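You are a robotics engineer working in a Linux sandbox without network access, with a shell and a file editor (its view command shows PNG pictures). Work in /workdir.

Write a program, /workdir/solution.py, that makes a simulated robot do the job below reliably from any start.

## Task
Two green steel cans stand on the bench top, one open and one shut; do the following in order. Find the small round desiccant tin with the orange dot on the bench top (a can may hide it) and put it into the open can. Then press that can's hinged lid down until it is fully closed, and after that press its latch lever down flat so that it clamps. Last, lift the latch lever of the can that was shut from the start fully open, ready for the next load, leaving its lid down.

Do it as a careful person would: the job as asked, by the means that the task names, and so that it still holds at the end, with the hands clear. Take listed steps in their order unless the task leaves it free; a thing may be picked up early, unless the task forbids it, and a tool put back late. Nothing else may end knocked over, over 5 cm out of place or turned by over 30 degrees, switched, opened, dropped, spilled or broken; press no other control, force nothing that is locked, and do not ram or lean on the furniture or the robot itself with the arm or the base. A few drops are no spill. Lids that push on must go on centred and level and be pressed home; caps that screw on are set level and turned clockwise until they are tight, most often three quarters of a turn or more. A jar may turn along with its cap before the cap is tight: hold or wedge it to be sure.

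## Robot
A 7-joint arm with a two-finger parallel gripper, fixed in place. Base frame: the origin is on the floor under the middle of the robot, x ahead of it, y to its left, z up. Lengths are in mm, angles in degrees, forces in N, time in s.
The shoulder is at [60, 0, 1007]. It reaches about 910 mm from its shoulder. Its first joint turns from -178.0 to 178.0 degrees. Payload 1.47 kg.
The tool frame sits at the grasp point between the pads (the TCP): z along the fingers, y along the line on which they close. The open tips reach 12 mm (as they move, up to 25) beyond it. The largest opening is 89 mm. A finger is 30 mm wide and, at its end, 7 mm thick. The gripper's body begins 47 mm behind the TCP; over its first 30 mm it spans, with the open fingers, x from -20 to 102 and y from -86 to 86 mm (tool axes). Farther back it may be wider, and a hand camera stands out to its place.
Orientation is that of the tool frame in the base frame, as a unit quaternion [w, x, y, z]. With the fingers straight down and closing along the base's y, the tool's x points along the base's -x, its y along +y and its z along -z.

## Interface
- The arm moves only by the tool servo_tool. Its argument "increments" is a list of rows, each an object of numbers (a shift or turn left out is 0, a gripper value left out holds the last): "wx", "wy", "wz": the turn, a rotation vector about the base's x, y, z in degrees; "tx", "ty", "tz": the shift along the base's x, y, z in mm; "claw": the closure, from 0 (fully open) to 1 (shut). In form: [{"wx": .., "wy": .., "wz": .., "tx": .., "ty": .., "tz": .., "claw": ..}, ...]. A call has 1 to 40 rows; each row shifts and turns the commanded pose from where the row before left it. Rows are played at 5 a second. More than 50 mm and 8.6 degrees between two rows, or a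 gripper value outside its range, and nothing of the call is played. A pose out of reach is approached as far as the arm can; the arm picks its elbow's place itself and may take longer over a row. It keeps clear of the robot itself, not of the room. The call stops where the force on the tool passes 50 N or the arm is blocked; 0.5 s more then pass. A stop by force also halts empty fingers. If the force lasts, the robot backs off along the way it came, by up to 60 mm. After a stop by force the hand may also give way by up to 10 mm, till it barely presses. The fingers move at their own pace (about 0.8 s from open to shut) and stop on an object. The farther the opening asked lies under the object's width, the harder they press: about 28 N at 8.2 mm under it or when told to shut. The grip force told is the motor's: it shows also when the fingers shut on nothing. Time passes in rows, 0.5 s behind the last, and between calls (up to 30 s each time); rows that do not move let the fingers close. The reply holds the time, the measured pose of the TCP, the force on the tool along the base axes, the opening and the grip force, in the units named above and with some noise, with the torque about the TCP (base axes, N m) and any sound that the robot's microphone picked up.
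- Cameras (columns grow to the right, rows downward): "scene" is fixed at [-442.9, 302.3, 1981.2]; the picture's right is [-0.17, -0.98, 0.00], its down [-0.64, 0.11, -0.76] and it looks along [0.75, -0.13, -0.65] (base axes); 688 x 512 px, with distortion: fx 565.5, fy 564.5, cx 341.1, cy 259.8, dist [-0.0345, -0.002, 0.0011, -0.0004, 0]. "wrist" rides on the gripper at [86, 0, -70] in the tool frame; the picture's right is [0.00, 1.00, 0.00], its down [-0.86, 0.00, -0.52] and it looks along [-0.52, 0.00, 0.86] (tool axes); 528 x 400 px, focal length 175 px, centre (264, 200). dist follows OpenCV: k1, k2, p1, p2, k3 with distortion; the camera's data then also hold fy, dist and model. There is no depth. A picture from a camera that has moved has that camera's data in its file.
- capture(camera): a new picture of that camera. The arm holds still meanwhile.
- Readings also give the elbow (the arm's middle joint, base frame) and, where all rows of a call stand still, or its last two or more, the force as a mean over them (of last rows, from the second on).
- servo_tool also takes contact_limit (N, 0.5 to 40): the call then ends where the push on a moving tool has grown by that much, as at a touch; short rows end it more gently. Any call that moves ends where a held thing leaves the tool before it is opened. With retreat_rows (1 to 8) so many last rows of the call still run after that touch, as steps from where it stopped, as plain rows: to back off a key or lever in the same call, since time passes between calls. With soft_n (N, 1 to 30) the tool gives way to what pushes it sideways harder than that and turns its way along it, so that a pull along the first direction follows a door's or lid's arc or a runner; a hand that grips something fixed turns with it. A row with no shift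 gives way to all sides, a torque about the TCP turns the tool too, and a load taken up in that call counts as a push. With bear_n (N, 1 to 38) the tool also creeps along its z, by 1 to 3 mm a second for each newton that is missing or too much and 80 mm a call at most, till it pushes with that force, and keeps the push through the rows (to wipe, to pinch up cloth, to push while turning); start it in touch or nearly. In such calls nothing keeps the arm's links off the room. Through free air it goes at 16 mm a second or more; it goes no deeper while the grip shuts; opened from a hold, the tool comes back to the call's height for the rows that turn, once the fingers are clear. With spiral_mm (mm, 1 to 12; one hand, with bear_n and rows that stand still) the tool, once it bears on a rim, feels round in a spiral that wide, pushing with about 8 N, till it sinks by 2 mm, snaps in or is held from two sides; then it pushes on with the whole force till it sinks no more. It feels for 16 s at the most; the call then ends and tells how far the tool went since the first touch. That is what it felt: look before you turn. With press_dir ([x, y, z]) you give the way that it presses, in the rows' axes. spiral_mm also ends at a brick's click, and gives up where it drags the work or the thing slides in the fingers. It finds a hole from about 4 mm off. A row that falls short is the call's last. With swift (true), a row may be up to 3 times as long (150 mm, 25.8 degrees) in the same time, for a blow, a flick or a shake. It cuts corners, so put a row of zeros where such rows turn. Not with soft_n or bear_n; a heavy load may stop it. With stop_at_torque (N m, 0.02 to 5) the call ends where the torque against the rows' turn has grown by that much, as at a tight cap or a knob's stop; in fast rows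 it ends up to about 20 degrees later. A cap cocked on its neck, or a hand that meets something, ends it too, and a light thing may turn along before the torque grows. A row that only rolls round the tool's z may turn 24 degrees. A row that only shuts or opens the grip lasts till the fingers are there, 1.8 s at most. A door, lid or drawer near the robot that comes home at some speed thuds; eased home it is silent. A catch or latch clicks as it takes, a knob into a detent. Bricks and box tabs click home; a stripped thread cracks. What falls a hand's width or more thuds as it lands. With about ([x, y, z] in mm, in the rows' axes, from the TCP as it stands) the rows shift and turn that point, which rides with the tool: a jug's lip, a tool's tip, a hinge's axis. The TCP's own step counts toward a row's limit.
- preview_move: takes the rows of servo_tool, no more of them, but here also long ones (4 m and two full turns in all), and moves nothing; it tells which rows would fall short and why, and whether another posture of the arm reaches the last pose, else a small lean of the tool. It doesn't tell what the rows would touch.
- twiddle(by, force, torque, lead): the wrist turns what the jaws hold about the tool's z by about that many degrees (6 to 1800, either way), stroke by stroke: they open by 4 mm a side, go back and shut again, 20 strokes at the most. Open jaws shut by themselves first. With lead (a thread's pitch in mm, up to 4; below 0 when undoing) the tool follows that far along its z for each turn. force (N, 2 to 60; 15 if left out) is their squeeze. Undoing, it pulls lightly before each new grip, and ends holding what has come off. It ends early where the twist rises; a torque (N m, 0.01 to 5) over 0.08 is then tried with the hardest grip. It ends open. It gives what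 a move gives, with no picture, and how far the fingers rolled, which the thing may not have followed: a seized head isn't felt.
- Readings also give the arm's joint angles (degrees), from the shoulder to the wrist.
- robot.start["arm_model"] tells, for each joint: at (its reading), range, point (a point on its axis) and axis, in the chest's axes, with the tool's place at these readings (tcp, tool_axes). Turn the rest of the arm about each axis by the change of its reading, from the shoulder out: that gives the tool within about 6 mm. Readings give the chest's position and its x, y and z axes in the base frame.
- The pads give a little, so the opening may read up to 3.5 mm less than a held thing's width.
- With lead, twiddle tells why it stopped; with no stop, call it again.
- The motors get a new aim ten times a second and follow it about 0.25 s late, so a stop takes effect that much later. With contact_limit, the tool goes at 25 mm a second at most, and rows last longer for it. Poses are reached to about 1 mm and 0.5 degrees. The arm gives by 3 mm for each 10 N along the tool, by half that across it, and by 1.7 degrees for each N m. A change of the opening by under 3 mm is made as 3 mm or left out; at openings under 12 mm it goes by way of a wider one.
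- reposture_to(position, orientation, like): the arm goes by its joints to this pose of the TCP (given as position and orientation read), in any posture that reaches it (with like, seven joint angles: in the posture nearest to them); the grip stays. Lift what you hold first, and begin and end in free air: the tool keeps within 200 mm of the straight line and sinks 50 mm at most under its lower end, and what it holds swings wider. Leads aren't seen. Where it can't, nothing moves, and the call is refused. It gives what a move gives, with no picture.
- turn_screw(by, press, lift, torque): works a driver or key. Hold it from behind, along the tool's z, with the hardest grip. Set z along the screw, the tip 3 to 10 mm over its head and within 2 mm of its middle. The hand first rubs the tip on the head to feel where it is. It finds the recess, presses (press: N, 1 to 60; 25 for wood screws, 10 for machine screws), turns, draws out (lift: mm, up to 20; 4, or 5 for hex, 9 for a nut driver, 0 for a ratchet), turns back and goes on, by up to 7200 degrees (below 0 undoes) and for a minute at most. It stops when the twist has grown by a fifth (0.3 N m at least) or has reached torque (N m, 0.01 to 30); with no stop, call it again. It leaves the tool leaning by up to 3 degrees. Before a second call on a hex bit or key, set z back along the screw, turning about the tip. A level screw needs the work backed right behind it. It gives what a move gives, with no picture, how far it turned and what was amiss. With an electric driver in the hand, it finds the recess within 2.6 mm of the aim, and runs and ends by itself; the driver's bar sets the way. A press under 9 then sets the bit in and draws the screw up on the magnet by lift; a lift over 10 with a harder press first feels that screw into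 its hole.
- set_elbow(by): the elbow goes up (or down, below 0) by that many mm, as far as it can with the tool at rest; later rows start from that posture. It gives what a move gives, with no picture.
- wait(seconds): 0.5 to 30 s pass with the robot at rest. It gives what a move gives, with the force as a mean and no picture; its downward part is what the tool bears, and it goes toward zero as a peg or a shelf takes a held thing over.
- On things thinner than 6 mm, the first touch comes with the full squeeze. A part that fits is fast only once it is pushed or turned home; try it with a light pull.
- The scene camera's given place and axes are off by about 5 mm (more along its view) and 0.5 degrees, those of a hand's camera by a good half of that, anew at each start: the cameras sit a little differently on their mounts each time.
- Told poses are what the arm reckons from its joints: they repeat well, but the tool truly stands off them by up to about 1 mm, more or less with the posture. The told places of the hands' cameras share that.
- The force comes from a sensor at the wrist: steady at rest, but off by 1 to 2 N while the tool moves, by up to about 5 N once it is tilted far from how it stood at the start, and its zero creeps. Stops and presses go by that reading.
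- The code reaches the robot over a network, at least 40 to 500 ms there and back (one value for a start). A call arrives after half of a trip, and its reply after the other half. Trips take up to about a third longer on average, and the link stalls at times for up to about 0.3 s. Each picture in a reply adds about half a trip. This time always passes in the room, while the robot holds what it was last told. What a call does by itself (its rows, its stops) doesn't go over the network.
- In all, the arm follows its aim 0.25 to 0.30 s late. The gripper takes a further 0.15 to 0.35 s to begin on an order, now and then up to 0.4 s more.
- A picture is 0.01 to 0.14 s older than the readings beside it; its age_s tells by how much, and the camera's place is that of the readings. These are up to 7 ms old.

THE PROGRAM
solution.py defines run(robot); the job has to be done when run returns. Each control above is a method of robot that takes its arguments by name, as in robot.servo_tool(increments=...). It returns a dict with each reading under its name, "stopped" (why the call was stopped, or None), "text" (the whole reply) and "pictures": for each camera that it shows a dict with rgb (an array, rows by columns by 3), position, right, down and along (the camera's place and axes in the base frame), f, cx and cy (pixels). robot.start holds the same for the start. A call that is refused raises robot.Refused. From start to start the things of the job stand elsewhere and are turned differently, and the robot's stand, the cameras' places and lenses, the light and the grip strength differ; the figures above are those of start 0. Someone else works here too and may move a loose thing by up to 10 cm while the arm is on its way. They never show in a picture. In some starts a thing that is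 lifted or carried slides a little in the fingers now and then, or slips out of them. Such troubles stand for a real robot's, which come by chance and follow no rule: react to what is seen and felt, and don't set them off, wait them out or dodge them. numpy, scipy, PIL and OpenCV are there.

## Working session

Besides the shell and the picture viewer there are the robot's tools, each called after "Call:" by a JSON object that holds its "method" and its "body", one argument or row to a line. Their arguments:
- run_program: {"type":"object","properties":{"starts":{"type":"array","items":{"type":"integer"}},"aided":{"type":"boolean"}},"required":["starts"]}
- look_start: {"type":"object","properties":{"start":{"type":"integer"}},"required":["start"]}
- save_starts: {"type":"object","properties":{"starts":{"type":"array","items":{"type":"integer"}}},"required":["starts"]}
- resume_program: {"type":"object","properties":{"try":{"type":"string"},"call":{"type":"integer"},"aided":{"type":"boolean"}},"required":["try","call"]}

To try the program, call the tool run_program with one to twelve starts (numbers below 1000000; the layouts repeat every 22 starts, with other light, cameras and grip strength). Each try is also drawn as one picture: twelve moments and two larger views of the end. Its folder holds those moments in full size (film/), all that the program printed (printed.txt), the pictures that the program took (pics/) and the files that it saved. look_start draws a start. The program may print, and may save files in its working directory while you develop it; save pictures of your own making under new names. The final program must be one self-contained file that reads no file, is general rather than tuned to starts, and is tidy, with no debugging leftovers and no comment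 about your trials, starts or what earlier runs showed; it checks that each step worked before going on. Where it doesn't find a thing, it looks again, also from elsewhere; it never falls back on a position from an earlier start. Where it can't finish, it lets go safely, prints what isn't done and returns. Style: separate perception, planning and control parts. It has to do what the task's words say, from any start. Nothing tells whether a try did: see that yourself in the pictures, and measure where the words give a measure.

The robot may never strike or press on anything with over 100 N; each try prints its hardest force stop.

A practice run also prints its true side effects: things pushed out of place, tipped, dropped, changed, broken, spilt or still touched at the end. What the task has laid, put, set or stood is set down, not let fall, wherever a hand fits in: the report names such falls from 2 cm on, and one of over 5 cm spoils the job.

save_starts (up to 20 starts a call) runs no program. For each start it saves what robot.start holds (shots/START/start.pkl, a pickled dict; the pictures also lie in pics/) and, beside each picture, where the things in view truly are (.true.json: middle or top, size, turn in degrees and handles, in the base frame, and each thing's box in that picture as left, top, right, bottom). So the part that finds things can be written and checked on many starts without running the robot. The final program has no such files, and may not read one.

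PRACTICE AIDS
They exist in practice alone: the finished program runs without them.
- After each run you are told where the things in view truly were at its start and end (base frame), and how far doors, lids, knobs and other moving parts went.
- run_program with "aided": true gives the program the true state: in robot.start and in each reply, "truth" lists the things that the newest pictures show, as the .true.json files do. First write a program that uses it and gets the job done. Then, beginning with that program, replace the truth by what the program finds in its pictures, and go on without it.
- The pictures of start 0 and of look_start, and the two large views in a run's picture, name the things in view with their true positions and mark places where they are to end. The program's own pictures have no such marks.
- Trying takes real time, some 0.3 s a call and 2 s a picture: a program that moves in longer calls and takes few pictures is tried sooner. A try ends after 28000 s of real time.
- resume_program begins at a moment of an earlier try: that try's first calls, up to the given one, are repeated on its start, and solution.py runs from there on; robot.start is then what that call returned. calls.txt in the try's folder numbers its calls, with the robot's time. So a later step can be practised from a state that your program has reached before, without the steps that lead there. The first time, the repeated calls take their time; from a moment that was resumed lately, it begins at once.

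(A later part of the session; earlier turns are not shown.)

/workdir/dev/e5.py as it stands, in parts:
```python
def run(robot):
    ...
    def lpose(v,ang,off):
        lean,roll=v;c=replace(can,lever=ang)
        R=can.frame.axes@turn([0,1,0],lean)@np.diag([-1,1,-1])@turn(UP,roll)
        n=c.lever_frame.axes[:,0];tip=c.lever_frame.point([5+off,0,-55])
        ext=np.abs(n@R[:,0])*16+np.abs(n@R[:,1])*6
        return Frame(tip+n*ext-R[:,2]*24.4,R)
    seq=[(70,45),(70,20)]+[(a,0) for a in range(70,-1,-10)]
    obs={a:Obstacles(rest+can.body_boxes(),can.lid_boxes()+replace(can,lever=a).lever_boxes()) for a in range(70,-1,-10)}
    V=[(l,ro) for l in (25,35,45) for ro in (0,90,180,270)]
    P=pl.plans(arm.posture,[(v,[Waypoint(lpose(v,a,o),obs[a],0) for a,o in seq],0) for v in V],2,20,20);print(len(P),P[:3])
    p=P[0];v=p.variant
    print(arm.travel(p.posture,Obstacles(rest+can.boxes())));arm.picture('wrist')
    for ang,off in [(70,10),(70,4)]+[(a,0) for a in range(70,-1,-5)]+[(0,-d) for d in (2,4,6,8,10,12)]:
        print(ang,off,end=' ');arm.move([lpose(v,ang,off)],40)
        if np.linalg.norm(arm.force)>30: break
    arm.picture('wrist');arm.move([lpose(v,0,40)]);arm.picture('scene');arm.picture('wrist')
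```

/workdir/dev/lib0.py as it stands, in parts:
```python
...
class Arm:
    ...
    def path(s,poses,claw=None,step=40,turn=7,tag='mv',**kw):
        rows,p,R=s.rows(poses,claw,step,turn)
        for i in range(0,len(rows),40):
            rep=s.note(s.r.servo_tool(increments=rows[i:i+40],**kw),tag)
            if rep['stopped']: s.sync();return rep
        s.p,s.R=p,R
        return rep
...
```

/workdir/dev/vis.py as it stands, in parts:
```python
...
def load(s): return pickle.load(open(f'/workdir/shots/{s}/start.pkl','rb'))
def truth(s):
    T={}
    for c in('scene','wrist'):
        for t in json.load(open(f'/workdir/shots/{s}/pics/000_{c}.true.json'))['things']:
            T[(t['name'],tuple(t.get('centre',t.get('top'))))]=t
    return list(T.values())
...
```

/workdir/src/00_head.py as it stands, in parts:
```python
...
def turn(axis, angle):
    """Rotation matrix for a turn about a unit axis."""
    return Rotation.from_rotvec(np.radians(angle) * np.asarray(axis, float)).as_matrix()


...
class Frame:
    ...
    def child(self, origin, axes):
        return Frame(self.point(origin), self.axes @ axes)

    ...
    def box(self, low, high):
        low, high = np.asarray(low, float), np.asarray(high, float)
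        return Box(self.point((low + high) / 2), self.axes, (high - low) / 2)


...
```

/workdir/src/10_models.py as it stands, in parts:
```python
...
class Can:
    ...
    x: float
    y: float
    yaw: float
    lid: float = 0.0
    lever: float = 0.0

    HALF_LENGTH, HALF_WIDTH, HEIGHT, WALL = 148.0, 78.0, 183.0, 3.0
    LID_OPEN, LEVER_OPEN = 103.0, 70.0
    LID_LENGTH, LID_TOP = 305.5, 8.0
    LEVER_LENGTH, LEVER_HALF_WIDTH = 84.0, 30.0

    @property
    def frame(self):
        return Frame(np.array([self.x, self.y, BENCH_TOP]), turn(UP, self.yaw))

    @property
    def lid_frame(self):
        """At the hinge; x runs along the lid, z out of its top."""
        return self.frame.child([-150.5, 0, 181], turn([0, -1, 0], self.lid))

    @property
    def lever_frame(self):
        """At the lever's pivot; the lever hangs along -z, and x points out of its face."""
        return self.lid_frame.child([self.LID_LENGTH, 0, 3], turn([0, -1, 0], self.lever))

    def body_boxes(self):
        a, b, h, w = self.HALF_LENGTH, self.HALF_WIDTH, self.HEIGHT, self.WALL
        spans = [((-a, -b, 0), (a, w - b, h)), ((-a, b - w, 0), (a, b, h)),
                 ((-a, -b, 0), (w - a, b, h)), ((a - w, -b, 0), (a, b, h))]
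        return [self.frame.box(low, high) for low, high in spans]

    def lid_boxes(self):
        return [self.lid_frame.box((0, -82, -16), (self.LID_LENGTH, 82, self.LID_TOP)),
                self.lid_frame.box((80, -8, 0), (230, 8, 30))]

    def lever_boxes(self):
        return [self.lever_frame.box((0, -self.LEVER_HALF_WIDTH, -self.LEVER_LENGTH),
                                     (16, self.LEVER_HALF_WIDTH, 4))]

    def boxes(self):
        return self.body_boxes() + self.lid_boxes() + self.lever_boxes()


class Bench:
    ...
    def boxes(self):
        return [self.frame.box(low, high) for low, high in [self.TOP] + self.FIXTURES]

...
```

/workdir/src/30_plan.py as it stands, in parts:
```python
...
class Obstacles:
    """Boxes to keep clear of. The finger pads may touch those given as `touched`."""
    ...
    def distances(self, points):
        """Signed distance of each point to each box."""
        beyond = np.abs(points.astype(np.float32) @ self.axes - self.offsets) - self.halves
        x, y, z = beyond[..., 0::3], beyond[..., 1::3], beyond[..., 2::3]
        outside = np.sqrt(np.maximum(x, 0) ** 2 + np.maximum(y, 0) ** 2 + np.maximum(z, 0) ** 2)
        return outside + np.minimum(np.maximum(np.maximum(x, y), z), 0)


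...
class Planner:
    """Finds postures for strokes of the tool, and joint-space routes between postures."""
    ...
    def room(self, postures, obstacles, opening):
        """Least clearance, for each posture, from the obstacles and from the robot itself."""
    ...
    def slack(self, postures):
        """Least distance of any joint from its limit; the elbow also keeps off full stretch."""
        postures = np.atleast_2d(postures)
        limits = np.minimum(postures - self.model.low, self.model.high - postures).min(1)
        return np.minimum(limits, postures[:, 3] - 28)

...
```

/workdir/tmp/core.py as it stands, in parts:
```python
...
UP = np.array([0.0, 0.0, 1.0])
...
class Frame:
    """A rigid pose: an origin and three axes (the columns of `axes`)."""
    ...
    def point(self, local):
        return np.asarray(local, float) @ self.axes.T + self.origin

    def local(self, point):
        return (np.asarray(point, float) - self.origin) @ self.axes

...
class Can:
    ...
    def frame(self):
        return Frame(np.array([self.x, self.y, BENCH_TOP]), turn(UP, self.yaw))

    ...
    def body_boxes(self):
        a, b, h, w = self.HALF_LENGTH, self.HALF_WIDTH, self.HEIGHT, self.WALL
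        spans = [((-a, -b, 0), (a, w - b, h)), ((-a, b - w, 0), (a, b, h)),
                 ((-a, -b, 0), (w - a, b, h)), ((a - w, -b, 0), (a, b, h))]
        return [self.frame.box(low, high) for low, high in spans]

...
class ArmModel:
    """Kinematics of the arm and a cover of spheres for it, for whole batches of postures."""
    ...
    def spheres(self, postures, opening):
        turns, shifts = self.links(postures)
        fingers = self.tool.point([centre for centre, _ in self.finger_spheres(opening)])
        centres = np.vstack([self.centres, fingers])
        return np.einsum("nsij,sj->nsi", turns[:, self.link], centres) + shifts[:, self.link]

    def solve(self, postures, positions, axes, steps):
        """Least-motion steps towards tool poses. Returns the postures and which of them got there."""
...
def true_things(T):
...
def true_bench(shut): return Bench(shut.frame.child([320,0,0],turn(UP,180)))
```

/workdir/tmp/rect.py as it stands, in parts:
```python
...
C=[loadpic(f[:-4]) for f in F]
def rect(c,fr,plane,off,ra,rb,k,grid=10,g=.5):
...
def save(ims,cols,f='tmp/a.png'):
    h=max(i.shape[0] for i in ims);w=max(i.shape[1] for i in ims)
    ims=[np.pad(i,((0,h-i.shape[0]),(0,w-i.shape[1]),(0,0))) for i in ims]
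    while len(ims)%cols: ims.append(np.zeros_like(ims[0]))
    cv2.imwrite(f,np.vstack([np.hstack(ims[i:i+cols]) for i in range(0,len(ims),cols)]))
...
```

View /workdir/tmp/a.png

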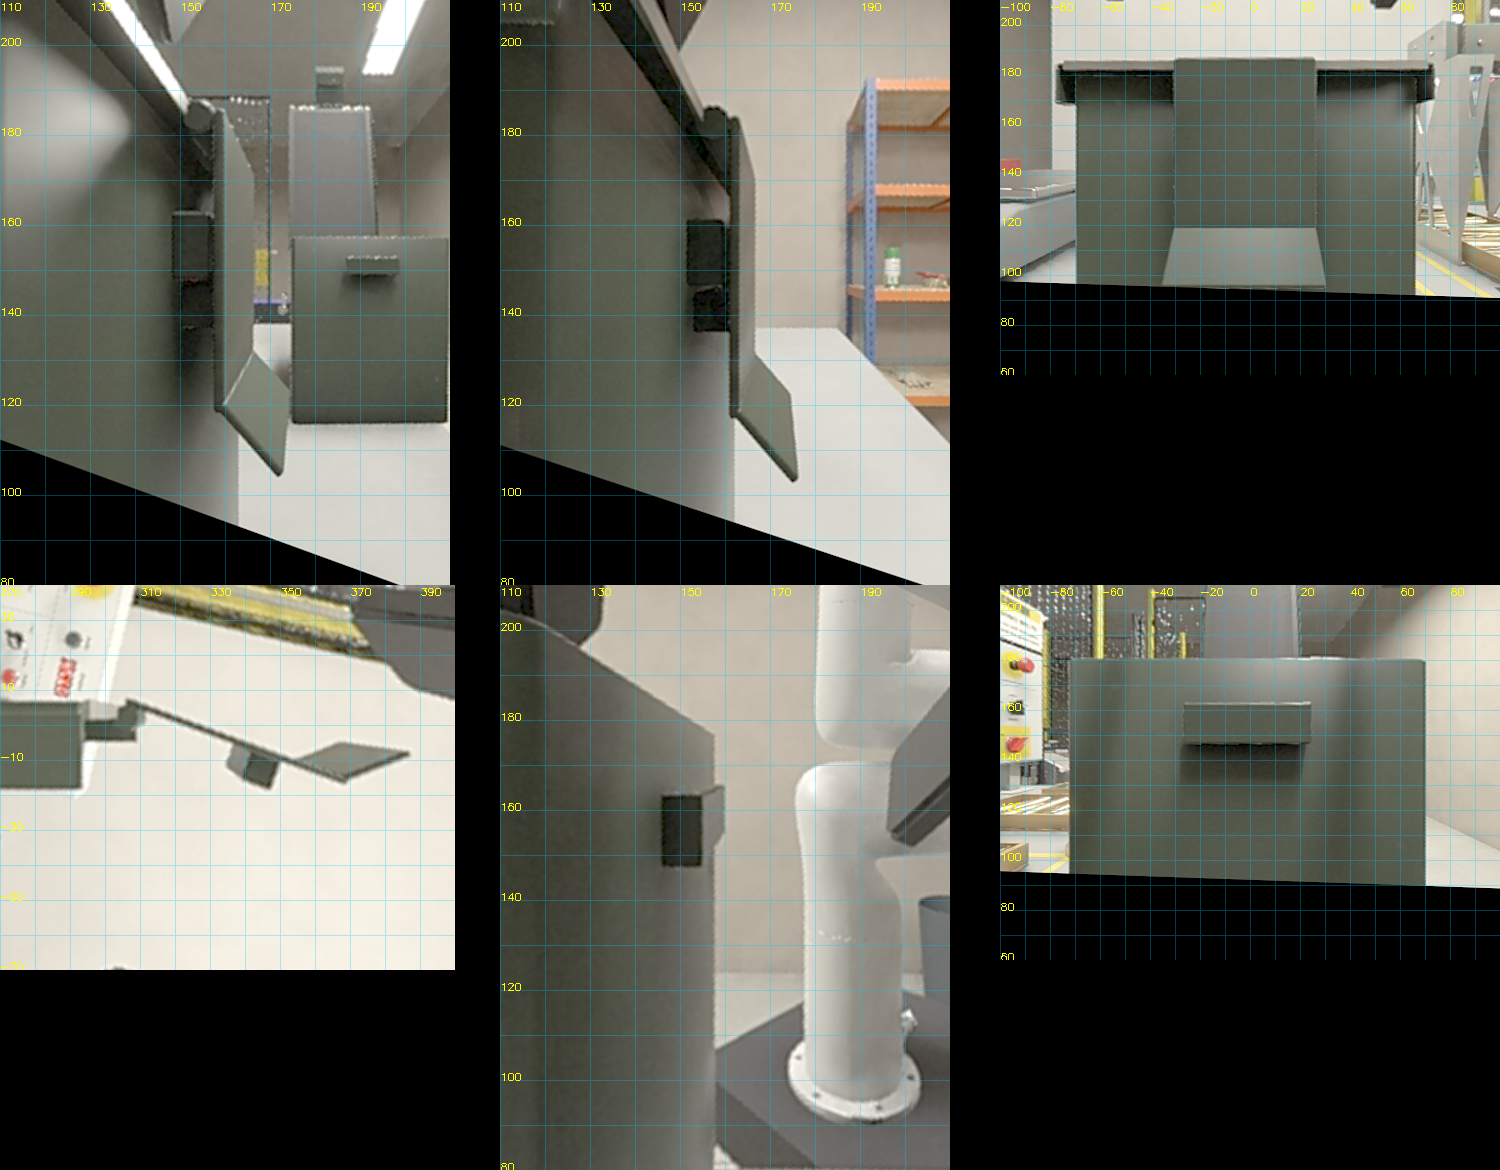

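```bash
cd /workdir; cat > tmp/r2.py <<'E'
from rect import *
save([rect(C[4],shut.frame,1,-81,(-180,190),(120,240),2),rect(C[5],shut.frame,1,0,(-180,190),(120,240),2),rect(C[6],shut.frame,2,187,(-180,190),(-100,100),2),rect(C[12],can.frame,2,183,(-180,190),(-100,100),2),
rect(C[11],can.lid_frame,2,0,(20,390),(-100,100),2),rect(C[13],can.frame,1,79,(-260,110),(100,300),2)],2)
E
python3 tmp/r2.py
```

```text
(no output)
```

View /workdir/tmp/a.png

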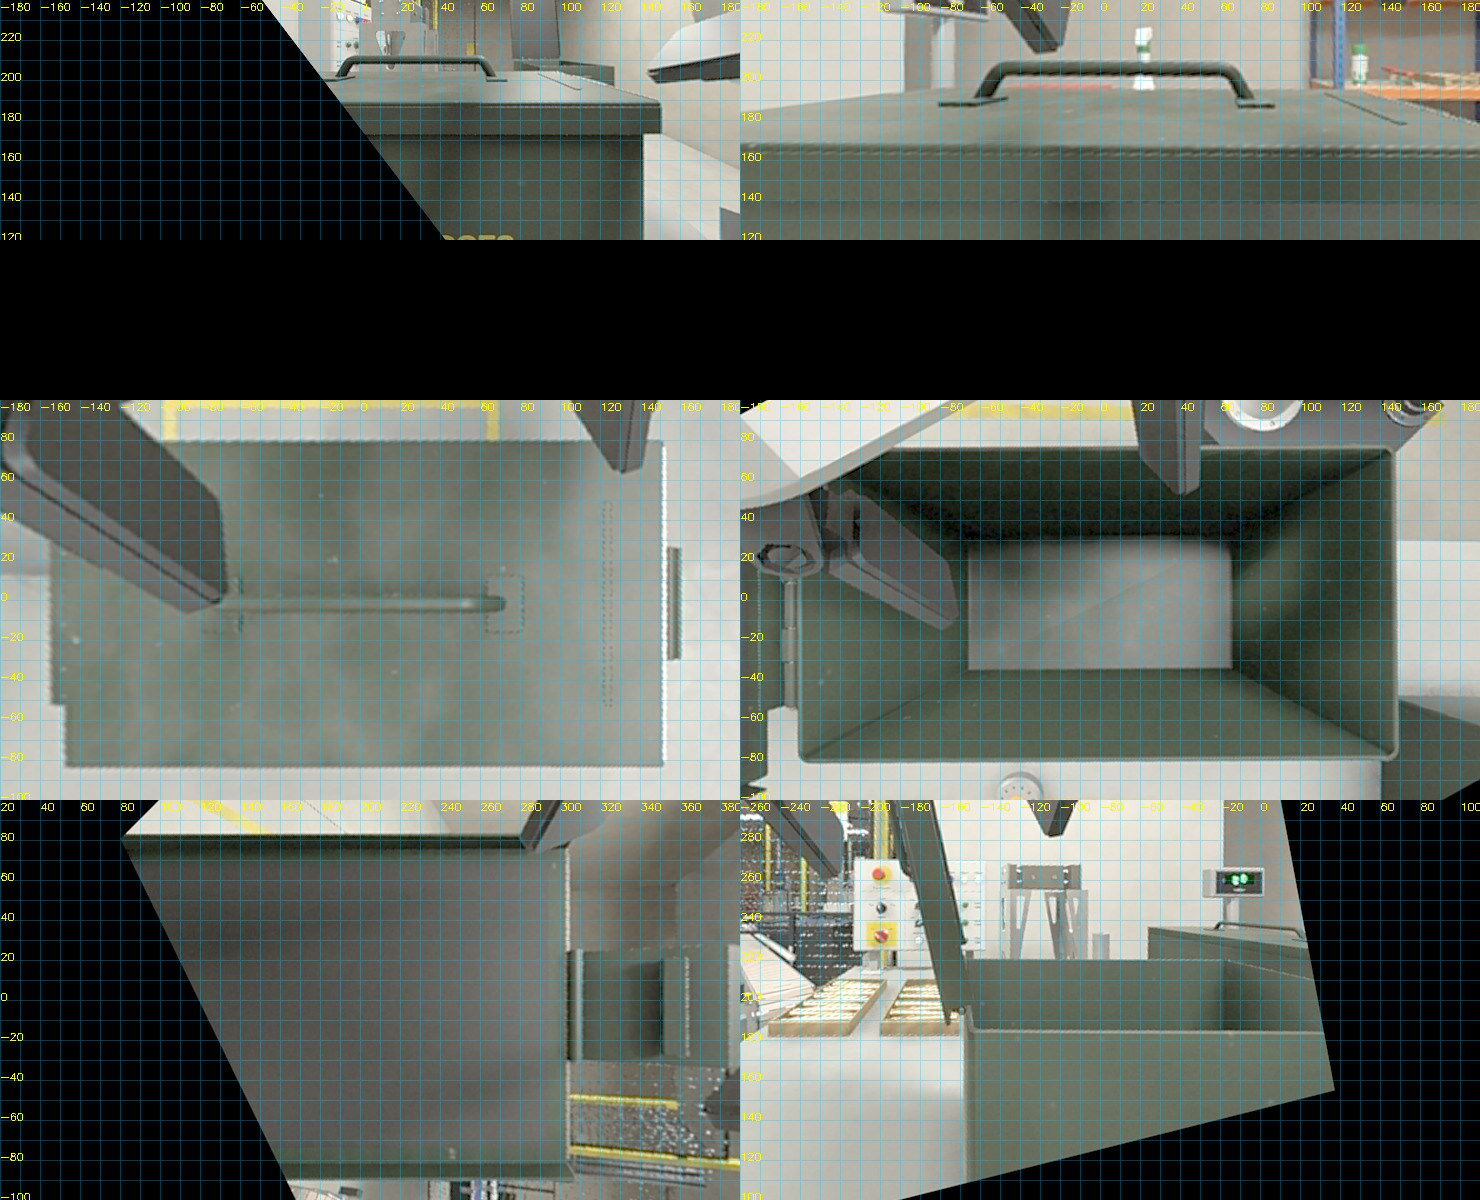

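```bash
cd /workdir; python3 - <<'E'
s=open('src/10_models.py').read()
s=s.replace("LID_LENGTH, LID_TOP = 305.5, 8.0\n    LEVER_LENGTH, LEVER_HALF_WIDTH = 84.0, 30.0","LID_LENGTH, LID_HALF_WIDTH, LID_TOP, LID_SKIRT = 299.5, 81.5, 6.0, -10.0\n    LEVER_HALF_WIDTH, LEVER_FACE, LEVER_BEND, LIP_LENGTH = 28.5, 6.5, -65.5, 20.0")
s=s.replace("[self.LID_LENGTH, 0, 3]","[305.5, 0, 3]")
a=s.index("    def body_boxes");
s=s[:a]+'''    @property
    def lip_frame(self):
        """Like the lever's frame, for the lip that flares out from the lever's end."""
        return self.lever_frame.child([5.2, 0, self.LEVER_BEND], turn([0, -1, 0], 43))

'''+s[a:]
a=s.index("    def lid_boxes");b=s.index("    def boxes(self):\n        return self.body")
s=s[:a]+'''    def lid_boxes(self):
        b = self.LID_HALF_WIDTH
        return [self.lid_frame.box((0, -b, self.LID_SKIRT), (self.LID_LENGTH, b, self.LID_TOP)),
                self.lid_frame.box((80, -5, 0), (221, 5, 29))]

    def lever_boxes(self):
        b = self.LEVER_HALF_WIDTH
        return [self.lever_frame.box((-4, -b, self.LEVER_BEND), (self.LEVER_FACE, b, 4)),
                self.lip_frame.box((-1.3, -b, -self.LIP_LENGTH), (1.3, b, 0))]

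'''+s[b:]
open('src/10_models.py','w').write(s)
s=open('dev/e5.py').read()
s=s.replace("[5+off,0,-55]","[6.5+off,0,-52]").replace("(25,35,45)","(30,40,50)")
open('dev/e5.py','w').write(s)
E
cat src/00_head.py src/10_models.py src/30_plan.py src/40_ctrl.py dev/dbg.py dev/e5.py > solution.py;python3 dev/fake.py 13 | cut -c1-420 | grep -v servo; python3 dev/fake.py 12 | cut -c1-420 | grep -v servo
```

```text
{'tin': array([727., -16., 887.]), 'open': Can(x=np.float64(521.957042751172), y=np.float64(209.00952935884766), yaw=-63.0, lid=103.0, lever=70.0), 'shut': Can(x=np.float64(367.60155108391484), y=np.float64(579.6015510839148), yaw=np.float64(-135.0), lid=0, lever=-0.0)}
room [201.]
51 [Plan(variant=(0, 265, 80, 50, 90), posture=array([ 72.1,  10.1,  12.1,  81.7, -81.9,  96.7,   2.8]), room=16.141357421875, score=62.11379295909491), Plan(variant=(0, 265, 80, 50, 90), posture=array([ 65.8,  10.4,  19.6,  81.7, -83.2,  97.8,   2.9]), room=16.141357421875, score=62.01627708610822), Plan(variant=(0, 265, 80, 50, 90), posture=array([ 61.3,  10.8,  25. ,  81.6, -84.2,  98.7,   3. ]), room=16.141357421
#2 repos t0 [ 263.5  335.8 1216.5] F [0. 0. 0.] op 0.0 0.0 q [73, -12, 3, 92, -28, 103, -58]  dq 0  [103.0, 70.0, -0.0]
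#3 repos t0 [ 317.3  421.4 1284.5] F [0. 0. 0.] op 0.0 0.0 q [74, 4, 14, 84, -67, 104, -11]  dq 0  [103.0, 70.0, -0.0]
#4 repos t0 [ 372.2  462.3 1307.7] F [0. 0. 0.] op 0.0 0.0 q [72, 10, 12, 82, -82, 97, 3]  dq 0  [103.0, 70.0, -0.0]
True 0.7530372142791748
0 []
{'tin': array([842.,  32., 887.]), 'open': Can(x=np.float64(445.8162164327039), y=np.float64(188.61536331095058), yaw=148.0, lid=103.0, lever=70.0), 'shut': Can(x=np.float64(367.60155108391484), y=np.float64(579.6015510839148), yaw=np.float64(-135.0), lid=0, lever=-0.0)}
room [181.3]
0 [] 0.3023509979248047Traceback (most recent call last):
  File "/workdir/dev/fake.py", line 22, in <module>
    os.chdir('/workdir/tmp');t=time.time();S.run(R(int(sys.argv[1])));print(time.time()-t)
                                           ~~~~~^^^^^^^^^^^^^^^^^^^^^
  File "/workdir/solution.py", line 659, in run
    p=P[0];v=p.variant
      ~^^^
IndexError: list index out of range
Traceback (most recent call last):
  File "/workdir/dev/fake.py", line 22, in <module>
    os.chdir('/workdir/tmp');t=time.time();S.run(R(int(sys.argv[1])));print(time.time()-t)
                                           ~~~~~^^^^^^^^^^^^^^^^^^^^^
  File "/workdir/solution.py", line 640, in run
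    p=P[0];v=p.variant
      ~^^^
IndexError: list index out of range
```

```bash
cd /workdir; cat src/00_head.py src/10_models.py src/30_plan.py src/40_ctrl.py dev/dbg.py > tmp/core.py; cat > tmp/d1.py <<'E'
import sys;sys.path.insert(0,'dev');sys.path.insert(0,'tmp')
from vis import *
from core import *
d=load(13);model=ArmModel(d);pl=Planner(model)
T=true_things(truth(13));can,shut=T['open'],T['shut'];bench=true_bench(shut);rest=bench.boxes()+shut.boxes()
can=replace(can,lid=0)
def lpose(v,ang,off):
    lean,roll=v;c=replace(can,lever=ang)
    R=can.frame.axes@turn([0,1,0],lean)@np.diag([-1,1,-1])@turn(UP,roll)
    n=c.lever_frame.axes[:,0];tip=c.lever_frame.point([6.5+off,0,-52])
    ext=np.abs(n@R[:,0])*16+np.abs(n@R[:,1])*6
    return Frame(tip+n*ext-R[:,2]*24.4,R)
loc=model.tool.local(model.spheres(np.zeros(7),0)[0])
for v in ((30,0),(40,0),(40,180),(40,90)):
  for a in (70,30,0):
    f=lpose(v,a,0);ob=Obstacles(rest+can.body_boxes(),can.lid_boxes()+replace(can,lever=a).lever_boxes())
    g=ob.distances(f.point(loc))-model.radii[:,None];g[:model.arm_spheres]=99;g[model.is_pad,ob.solid:]=99
    i,j=np.unravel_index(g.argmin(),g.shape);print(v,a,g.min(),loc[i],j-len(rest))
E
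python3 tmp/d1.py
```

```text
(30, 0) 70 17.418384552001953 [0.  7.  0.3] 7
(30, 0) 30 20.90704345703125 [0.  7.  0.3] 6
(30, 0) 0 15.40081787109375 [11.  -3.5 19.3] 3
(40, 0) 70 15.819934844970703 [0.  7.  0.3] 7
(40, 0) 30 20.15777587890625 [0.  7.  0.3] 6
(40, 0) 0 15.635025024414062 [11.   3.5 19.3] 3
(40, 180) 70 15.819934844970703 [0.  7.  0.3] 7
(40, 180) 30 20.15777587890625 [0.  7.  0.3] 6
(40, 180) 0 15.635025024414062 [-11.   -3.5  19.3] 3
(40, 90) 70 7.081469535827637 [0.  7.  0.3] 7
(40, 90) 30 14.34344482421875 [ 0.  -7.   0.3] 6
(40, 90) 0 6.7517242431640625 [ 0.  -7.   0.3] 6
```

```bash
cd /workdir; cat >> tmp/d1.py <<'E'
f=lpose((40,0),70,45);print(f)
g=pl.random.normal([0,0,0,80,0,80,0],[50,30,60,20,70,35,90],(8,7))
q,ok=model.solve(np.clip(g,model.low,model.high),f.origin[None],f.axes[None],30);print(q,ok,pl.slack(q),pl.room(q,ob,0))
E
python3 tmp/d1.py | tail -14
```

```text
(40, 90) 70 7.081469535827637 [0.  7.  0.3] 7
(40, 90) 30 14.34344482421875 [ 0.  -7.   0.3] 6
(40, 90) 0 6.7517242431640625 [ 0.  -7.   0.3] 6
Frame(origin=array([ 630.5,   -4. , 1118.4]), axes=array([[-0.3,  0.9, -0.3],
       [ 0.7,  0.5,  0.6],
       [ 0.6,  0. , -0.8]]))
[[ -14.2   48.9   -5.2   26.8   39.2  128.   175. ]
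 [ 149.7  -56.3 -113.2   29.3  -11.8  123.   -98.8]
 [ -17.1   62.1   18.9    4.4   23.3  133.7 -106.5]
 [ 153.9  -54.9 -127.3   25.3   -2.6  124.2 -102.5]
 [  -4.7   49.2  -42.5   30.4   66.4  134.1  175. ]
 [  -8.2   39.5  -17.    43.9   42.3  123.5  175. ]
 [  -4.6   50.4  -44.4   28.5   69.3  133.7  175. ]
 [  -0.8   74.6 -135.8   39.2  172.4  157.1 -106.4]] [False False False False False False False False] [ -1.2   1.3 -23.6  -2.7   0.    0.    0.    2.6] [68.3 59.3 65.7 60.3 71.7 64.6 70.6 59.7]
```

```bash
cd /workdir; sed -i 's/(30,40,50)/(5,12,20,30)/' dev/e5.py; cat src/00_head.py src/10_models.py src/30_plan.py src/40_ctrl.py dev/dbg.py dev/e5.py > solution.py;python3 dev/fake.py 13 | cut -c1-220 | grep -v '^#\| #'
```

```text
{'tin': array([727., -16., 887.]), 'open': Can(x=np.float64(521.957042751172), y=np.float64(209.00952935884766), yaw=-63.0, lid=103.0, lever=70.0), 'shut': Can(x=np.float64(367.60155108391484), y=np.float64(579.601551083
room [201.]
51 [Plan(variant=(0, 265, 80, 50, 90), posture=array([ 72.1,  10.1,  12.1,  81.7, -81.9,  96.7,   2.8]), room=16.141357421875, score=62.11379295909491), Plan(variant=(0, 265, 80, 50, 90), posture=array([ 65.8,  10.4,  19
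True 0.6940991878509521
84 [Plan(variant=(20, 0), posture=array([  -1.9,   37.4,  -13.4,   39.7,   25.7,  115. , -121.9]), room=14.448272705078125, score=49.794780116939805), Plan(variant=(20, 0), posture=array([  -1.5,   37.5,  -14.4,   39.6, 
True
1.079591989517212
```

Call:
{"method": "run_program", "body": {
  "starts": [13],
  "aided": true
}}

```text
start 13: the program ran to its end; ended at 75 s after 72 calls; force stops 0; side effects: none; picture: runs/011_start13/film.png
truly, at the start (base frame, mm): orange-dot desiccant tin middle [727.0, -16.0, 887.0], turned -131.0 degrees; waiting unmarked steel can top [522.0, 209.0, 883.0], turned -153.0 degrees; can lid middle [437.0, 380.0, 1209.0], turned to 103.0 degrees (shut 0.0, open 103.0); can latch middle [422.0, 408.0, 1401.0], turned to 70.0 degrees (shut 0.0, open 70.0); can latch middle [255.0, 467.0, 1022.0], turned to -0.0 degrees (shut 0.0, open 70.0); waiting unmarked steel can middle [524.0, 205.0, 971.0], turned -153.0 degrees
truly, at the end (base frame, mm): orange-dot desiccant tin middle [727.0, -16.0, 887.0], turned -131.0 degrees; can lid middle [521.0, 211.0, 1066.0], turned to -0.0 degrees (shut 0.0, open 103.0); can latch middle [591.0, 70.0, 1022.0], turned to -0.0 degrees (shut 0.0, open 70.0); can latch middle [255.0, 467.0, 1022.0], turned to -0.0 degrees (shut 0.0, open 70.0); waiting unmarked steel can middle [522.0, 208.0, 971.0], turned -153.0 degrees; brass cartridge middle [815.0, 164.0, 893.0], turned 48.0 degrees; right bench drawer middle [600.0, 105.0, 752.0], slid to 0.0 (shut 0.0, open 360.0); brass cartridge middle [830.0, 179.0, 893.0], turned 48.0 degrees; brass cartridge middle [845.0, 195.0, 893.0], turned 48.0 degrees; brass cartridge middle [860.0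, 210.0, 893.0], turned 48.0 degrees; brass cartridge middle [631.0, 348.0, 897.0], turned 48.0 degrees; brass cartridge middle [876.0, 225.0, 893.0], turned 48.0 degrees; brass cartridge middle [971.0, 38.0, 893.0], turned 48.0 degrees; brass cartridge middle [956.0, 23.0, 893.0], turned 48.0 degrees; part-filled wooden tray middle [891.0, 240.0, 893.0], turned -45.0 degrees; brass cartridge middle [661.0, 378.0, 897.0], turned 48.0 degrees
truly, parts that move: can lid turns from 0 (shut) to 103 (open) degrees: 103 at the start, -0 to 103 on the way, -0 at the end; can latch turns from 0 (shut) to 70 (open) degrees: 70 at the start, 70 to 70 on the way, 70 at the end; can latch turns from 0 (shut) to 70 (open) degrees: -0 at the start, -0 to -0 on the way, -0 at the end; can lid turns from 0 (shut) to 103 (open) degrees: 103 at the start, -0 to 103 on the way, -0 at the end; can lid turns from 0 (shut) to 103 (open) degrees: -0 at the start, -0 to -0 on the way, -0 at the end; can latch turns from 0 (shut) to 70 (open) degrees: 70 at the start, 70 to 70 on the way, 70 at the end; can latch turns from 0 (shut) to 70 (open) degrees: 70 at the start, 70 to 70 on the way, 70 at the end; can latch turns from 0 (shut) to 70 (open) degrees: 70 at the start, 70 to 70 on the way, 70 at the end
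.2] F [ 0.2 -0.1  0. ] op 0.0 14.6 q [3, 28, -14, 64, 23, 101, -125]   [-0.0, -0.0, -0.0]
55 0 #51 servo t58 [ 617.6   20.3 1066. ] F [ 0.2 -0.1 -0.2] op 0.0 14.5 q [4, 27, -14, 65, 23, 100, -125]   [-0.0, -0.0, -0.0]
50 0 #52 servo t58 [ 616.9   21.  1062.6] F [ 0.1 -0.3  0. ] op 0.0 14.6 q [4, 27, -14, 66, 23, 100, -125]   [-0.0, -0.0, -0.0]
45 0 #53 servo t60 [ 616.9   21.8 1059.8] F [ 0.3 -0.2 -0.1] op 0.0 14.7 q [4, 27, -14, 67, 23, 99, -125]   [-0.0, -0.0, -0.0]
40 0 #54 servo t60 [ 616.    24.  1056.6] F [ 0.2 -0.4  0. ] op 0.0 14.8 q [4, 26, -14, 68, 22, 98, -125]   [-0.0, -0.0, -0.0]
35 0 #55 servo t61 [ 615.6   24.7 1054.3] F [ 0.1 -0.1 -0.1] op 0.0 14.4 q [4, 26, -14, 69, 22, 98, -125]   [-0.0, -0.0, -0.0]
30 0 #56 servo t62 [ 614.9   26.7 1050.6] F [ 0.2 -0.3  0.1] op 0.0 15.1 q [5, 26, -14, 70, 22, 97, -125]   [-0.0, -0.0, -0.0]
25 0 #57 servo t63 [ 613.3   29.7 1047.7] F [ 0.3 -0.2  0. ] op 0.0 14.5 q [5, 25, -14, 71, 22, 96, -125]   [-0.0, -0.0, -0.0]
20 0 #58 servo t64 [ 612.4   31.7 1045.3] F [ 0.3 -0.2 -0.1] op 0.0 14.4 q [5, 25, -14, 72, 22, 95, -125]   [-0.0, -0.0, -0.0]
15 0 #59 servo t65 [ 610.6   34.5 1042.1] F [ 0.1 -0.3  0. ] op 0.0 14.4 q [6, 24, -13, 73, 22, 94, -125]   [-0.0, -0.0, -0.0]
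10 0 #60 servo t66 [ 609.5   37.7 1039.5] F [ 0.2 -0.2  0.1] op 0.0 15.0 q [6, 24, -13, 74, 22, 94, -124]   [-0.0, -0.0, -0.0]
5 0 #61 servo t67 [ 607.7   39.9 1037.4] F [ 0.1 -0.3  0. ] op 0.0 14.6 q [6, 23, -13, 75, 22, 93, -124]   [-0.0, -0.0, -0.0]
0 0 #62 servo t68 [ 605.7   44.4 1034.9] F [ 0.3 -0.1 -0.1] op 0.0 14.9 q [7, 23, -13, 77, 22, 92, -124]   [-0.0, -0.0, -0.0]
0 -2 #63 servo t69 [ 605.2   45.7 1035. ] F [ 0.1 -0.2  0. ] op 0.0 15.0 q [7, 23, -13, 77, 22, 92, -124]   [-0.0, -0.0, -0.0]
0 -4 #64 servo t70 [ 604.5   46.9 1034.9] F [ 1.4 -1.6 -0.1] op 0.0 16.0 q [7, 22, -13, 77, 22, 92, -124]   [-0.0, -0.0, -0.0]
0 -6 #65 servo t70 [ 604.3   47.  1035. ] F [ 3.8 -4.1 -0.1] op 0.0 15.6 q [7, 22, -13, 78, 22, 92, -124]   [-0.0, -0.0, -0.0]
0 -8 #66 servo t71 [ 604.3   47.1 1035.1] F [ 4.1 -6.6 -0.1] op 0.0 15.9 q [7, 22, -13, 78, 21, 91, -123]   [-0.0, -0.0, -0.0]
0 -10 #67 servo t72 [ 602.8   48.6 1035.5] F [ 3.1 -6.9  0. ] op 0.0 16.2 q [7, 22, -13, 78, 21, 91, -123]   [-0.0, -0.0, -0.0]
0 -12 #68 servo t73 [ 602.2   49.6 1035.6] F [ 3.6 -6.8 -0.1] op 0.0 16.1 q [8, 21, -13, 78, 21, 91, -123]   [-0.0, -0.0, -0.0]
#70 servo t75 [ 623.9    8.7 1035.3] F [ 0.3 -0.2  0.2] op 0.0 15.1 q [2, 28, -13, 68, 22, 96, -127]   [-0.0, -0.0, -0.0]
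```

```bash
cd /workdir; sed 's/op .*\]  *\(\[.*\]\) *$/ \1/' runs/011_start13/printed.txt | cut -c1-170 | sed -n 7,50p; grep -i 'sound\|thud\|click' runs/011_start13/printed.txt
```

```text
#4 repos t8 [ 372.9  462.5 1307.1] F [ 0.3  0.1 -0.1] op 0.0 14.6 q [72, 10, 12, 82, -82, 97, 3]  dq 0  [103.0, 70.0, -0.0, -0.0]
True 9.502625942230225
103 20 #6 servo t10 [ 385.6  435.9 1314.2] F [ 0.6 -0.3  0.2]  [103.0, 70.0, -0.0, -0.0]
103 5 #7 servo t11 [ 391.8  422.9 1317.5] F [0.4 0.  0.2]  [103.0, 70.0, -0.0, -0.0]
103 0 #8 servo t12 [ 394.3  419.5 1318.4] F [ 0.3  0.4 -0.2]  [103.0, 70.0, -0.0, -0.0]
100 0 #9 servo t13 [ 400.2  407.3 1322.2] F [-0.4  0.5  0. ]  [100.0, 70.0, -0.0, -0.0]
97 0 #10 servo t14 [ 406.2  395.2 1326.4] F [-0.1  0.5  0.3]  [97.0, 70.0, -0.0, -0.0]
94 0 #11 servo t15 [ 413.1  382.4 1329.8] F [0.2 0.5 0.1]  [93.9, 70.0, -0.0, -0.0]
91 0 #12 servo t16 [ 419.5  370.  1332.7] F [ 0.4 -0.2  0.1]  [90.8, 70.0, -0.0, -0.0]
88 0 #13 servo t18 [ 426.6  357.1 1334.6] F [0.4 0.  0.2]  [87.8, 70.0, -0.0, -0.0]
85 0 #14 servo t19 [ 433.1  344.8 1336. ] F [ 0.3 -0.1  0.1]  [82.0, 70.0, -0.0, -0.0]
82 0 #15 servo t20 [ 440.2  332.2 1335.6] F [0.4 0.  0.1]  [-0.0, 0.0, -0.0, -0.0]
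79 0 #16 servo t21 [ 446.4  318.9 1336.2] F [ 0.1 -0.2  0.2]  [-0.0, 0.0, -0.0, -0.0]
76 0 #17 servo t22 [ 453.6  306.6 1334.7] F [0.5 0.  0.3]  [-0.0, 0.0, -0.0, -0.0]
73 0 #18 servo t23 [ 460.3  294.1 1333.1] F [ 0.3 -0.2  0.1]  [-0.0, 0.0, -0.0, -0.0]
70 0 #19 servo t24 [ 467.5  281.8 1330. ] F [ 0.3 -0.1  0.1]  [-0.0, 0.0, -0.0, -0.0]
62 0 #20 servo t26 [ 484.8  250.  1318.9] F [ 0.3 -0.2  0.2]  [-0.0, 0.0, -0.0, -0.0]
54 0 #21 servo t27 [ 501.9  220.1 1302. ] F [ 0.3 -0.1  0.1]  [-0.0, 0.0, -0.0]
46 0 #22 servo t29 [ 518.2  192.6 1281.6] F [ 0.4 -0.1  0.2]  [-0.0, 0.0, -0.0]
38 0 #23 servo t30 [ 532.4  167.4 1255.8] F [0.2 0.  0.3]  [-0.0, 0.0, -0.0]
30 0 #24 servo t32 [ 545.4  146.  1226.6] F [0.3 0.  0.2]  [-0.0, 0.0, -0.0]
22 0 #25 servo t33 [ 555.6  128.9 1194.2] F [0.  0.  0.2]  [-0.0, 0.0, -0.0]
14 0 #26 servo t35 [ 564.3  116.9 1158.9] F [ 0.  -0.2  0.4]  [-0.0, 0.0, -0.0]
6 0 #27 servo t36 [ 570.7  109.7 1119.9] F [ 0.4 -0.1  0.2]  [-0.0, 0.0, -0.0]
4 0 #28 servo t37 [ 571.9  108.1 1111.6] F [ 0.2 -0.1  0. ]  [-0.0, 0.0, -0.0]
2 0 #29 servo t38 [ 572.6  107.3 1101.1] F [ 0.2 -0.2  0.2]  [-0.0, 0.0, -0.0]
1 0 #30 servo t39 [ 573.5  107.5 1096.2] F [ 0.2 -0.1  0.2]  [-0.0, 0.0, -0.0]
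0 0 #31 servo t40 [ 574.   106.9 1091.6] F [ 0.2 -0.2  0.3]  [-0.0, 0.0, -0.0]
0 -2 #32 servo t41 [ 574.   106.9 1091.5] F [ 0.  -0.3  3.2]  [-0.0, 0.0, -0.0]
0 -4 #33 servo t42 [ 574.   106.9 1091.5] F [-1.2 -0.2  6.2]  [-0.0, 0.0, -0.0]
0 -6 #34 servo t43 [ 574.   106.9 1091.4] F [-1.9 -0.3  9.1]  [-0.0, 0.0, -0.0]
0 -8 #35 servo t44 [ 573.9  106.9 1091.4] F [-2.6 -0.2 12. ]  [-0.0, -0.0, -0.0]
0 -10 #36 servo t45 [ 573.9  106.9 1091.4] F [-3.1 -0.3 14.8]  [-0.0, -0.0, -0.0]
0 -12 #37 servo t46 [ 573.9  106.9 1091.4] F [-4.  -0.2 17.6]  [-0.0, -0.0, -0.0]
#40 servo t47 [ 574.1  107.5 1118.8] F [ 0.1 -0.2 -0.1]  [-0.0, -0.0, -0.0]
84 [Plan(variant=(20, 0), posture=array([  -1.9,   37.4,  -13.4,   39.7,   25.7,  115. , -121.9]), room=14.448272705078125, score=49.89754991390589), Plan(variant=(20, 0)
#43 repos t50 [ 609.2   33.1 1157. ] F [ 0.  -0.3  0.4] op 0.0 14.5 q [21, 24, -30, 56, 16, 104, -96]  dq 1  [-0.0, -0.0, -0.0]
#44 repos t51 [ 625.9    4.6 1117.9] F [0.1 0.1 0. ] op 0.0 14.2 q [-2, 37, -13, 40, 26, 115, -122]  dq 1  [-0.0, -0.0, -0.0]
True
70 10 #46 servo t53 [ 620.7   14.7 1084.3] F [ 0.   0.  -0.1]  [-0.0, -0.0, -0.0]
70 4 #47 servo t54 [ 619.1   16.5 1078.4] F [ 0.2 -0.1  0.1]  [-0.0, -0.0, -0.0]
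70 0 #48 servo t55 [ 619.4   17.6 1075.5] F [ 0.1 -0.1  0.1]  [-0.0, -0.0, -0.0]
65 0 #49 servo t56 [ 618.5   18.6 1072. ] F [ 0.2 -0.1  0. ]  [-0.0, -0.0, -0.0]
60 0 #50 servo t57 [ 618.5   19.2 1069.2] F [ 0.2 -0.1  0. ]  [-0.0, -0.0, -0.0]
82 0 #15 servo t20 [ 440.2  332.2 1335.6] F [0.4 0.  0.1] op 0.0 14.9 q [62, -8, 3, 91, -64, 83, -12]  ['heard: thud, click'] [-0.0, 0.0, -0.0, -0.0]
```

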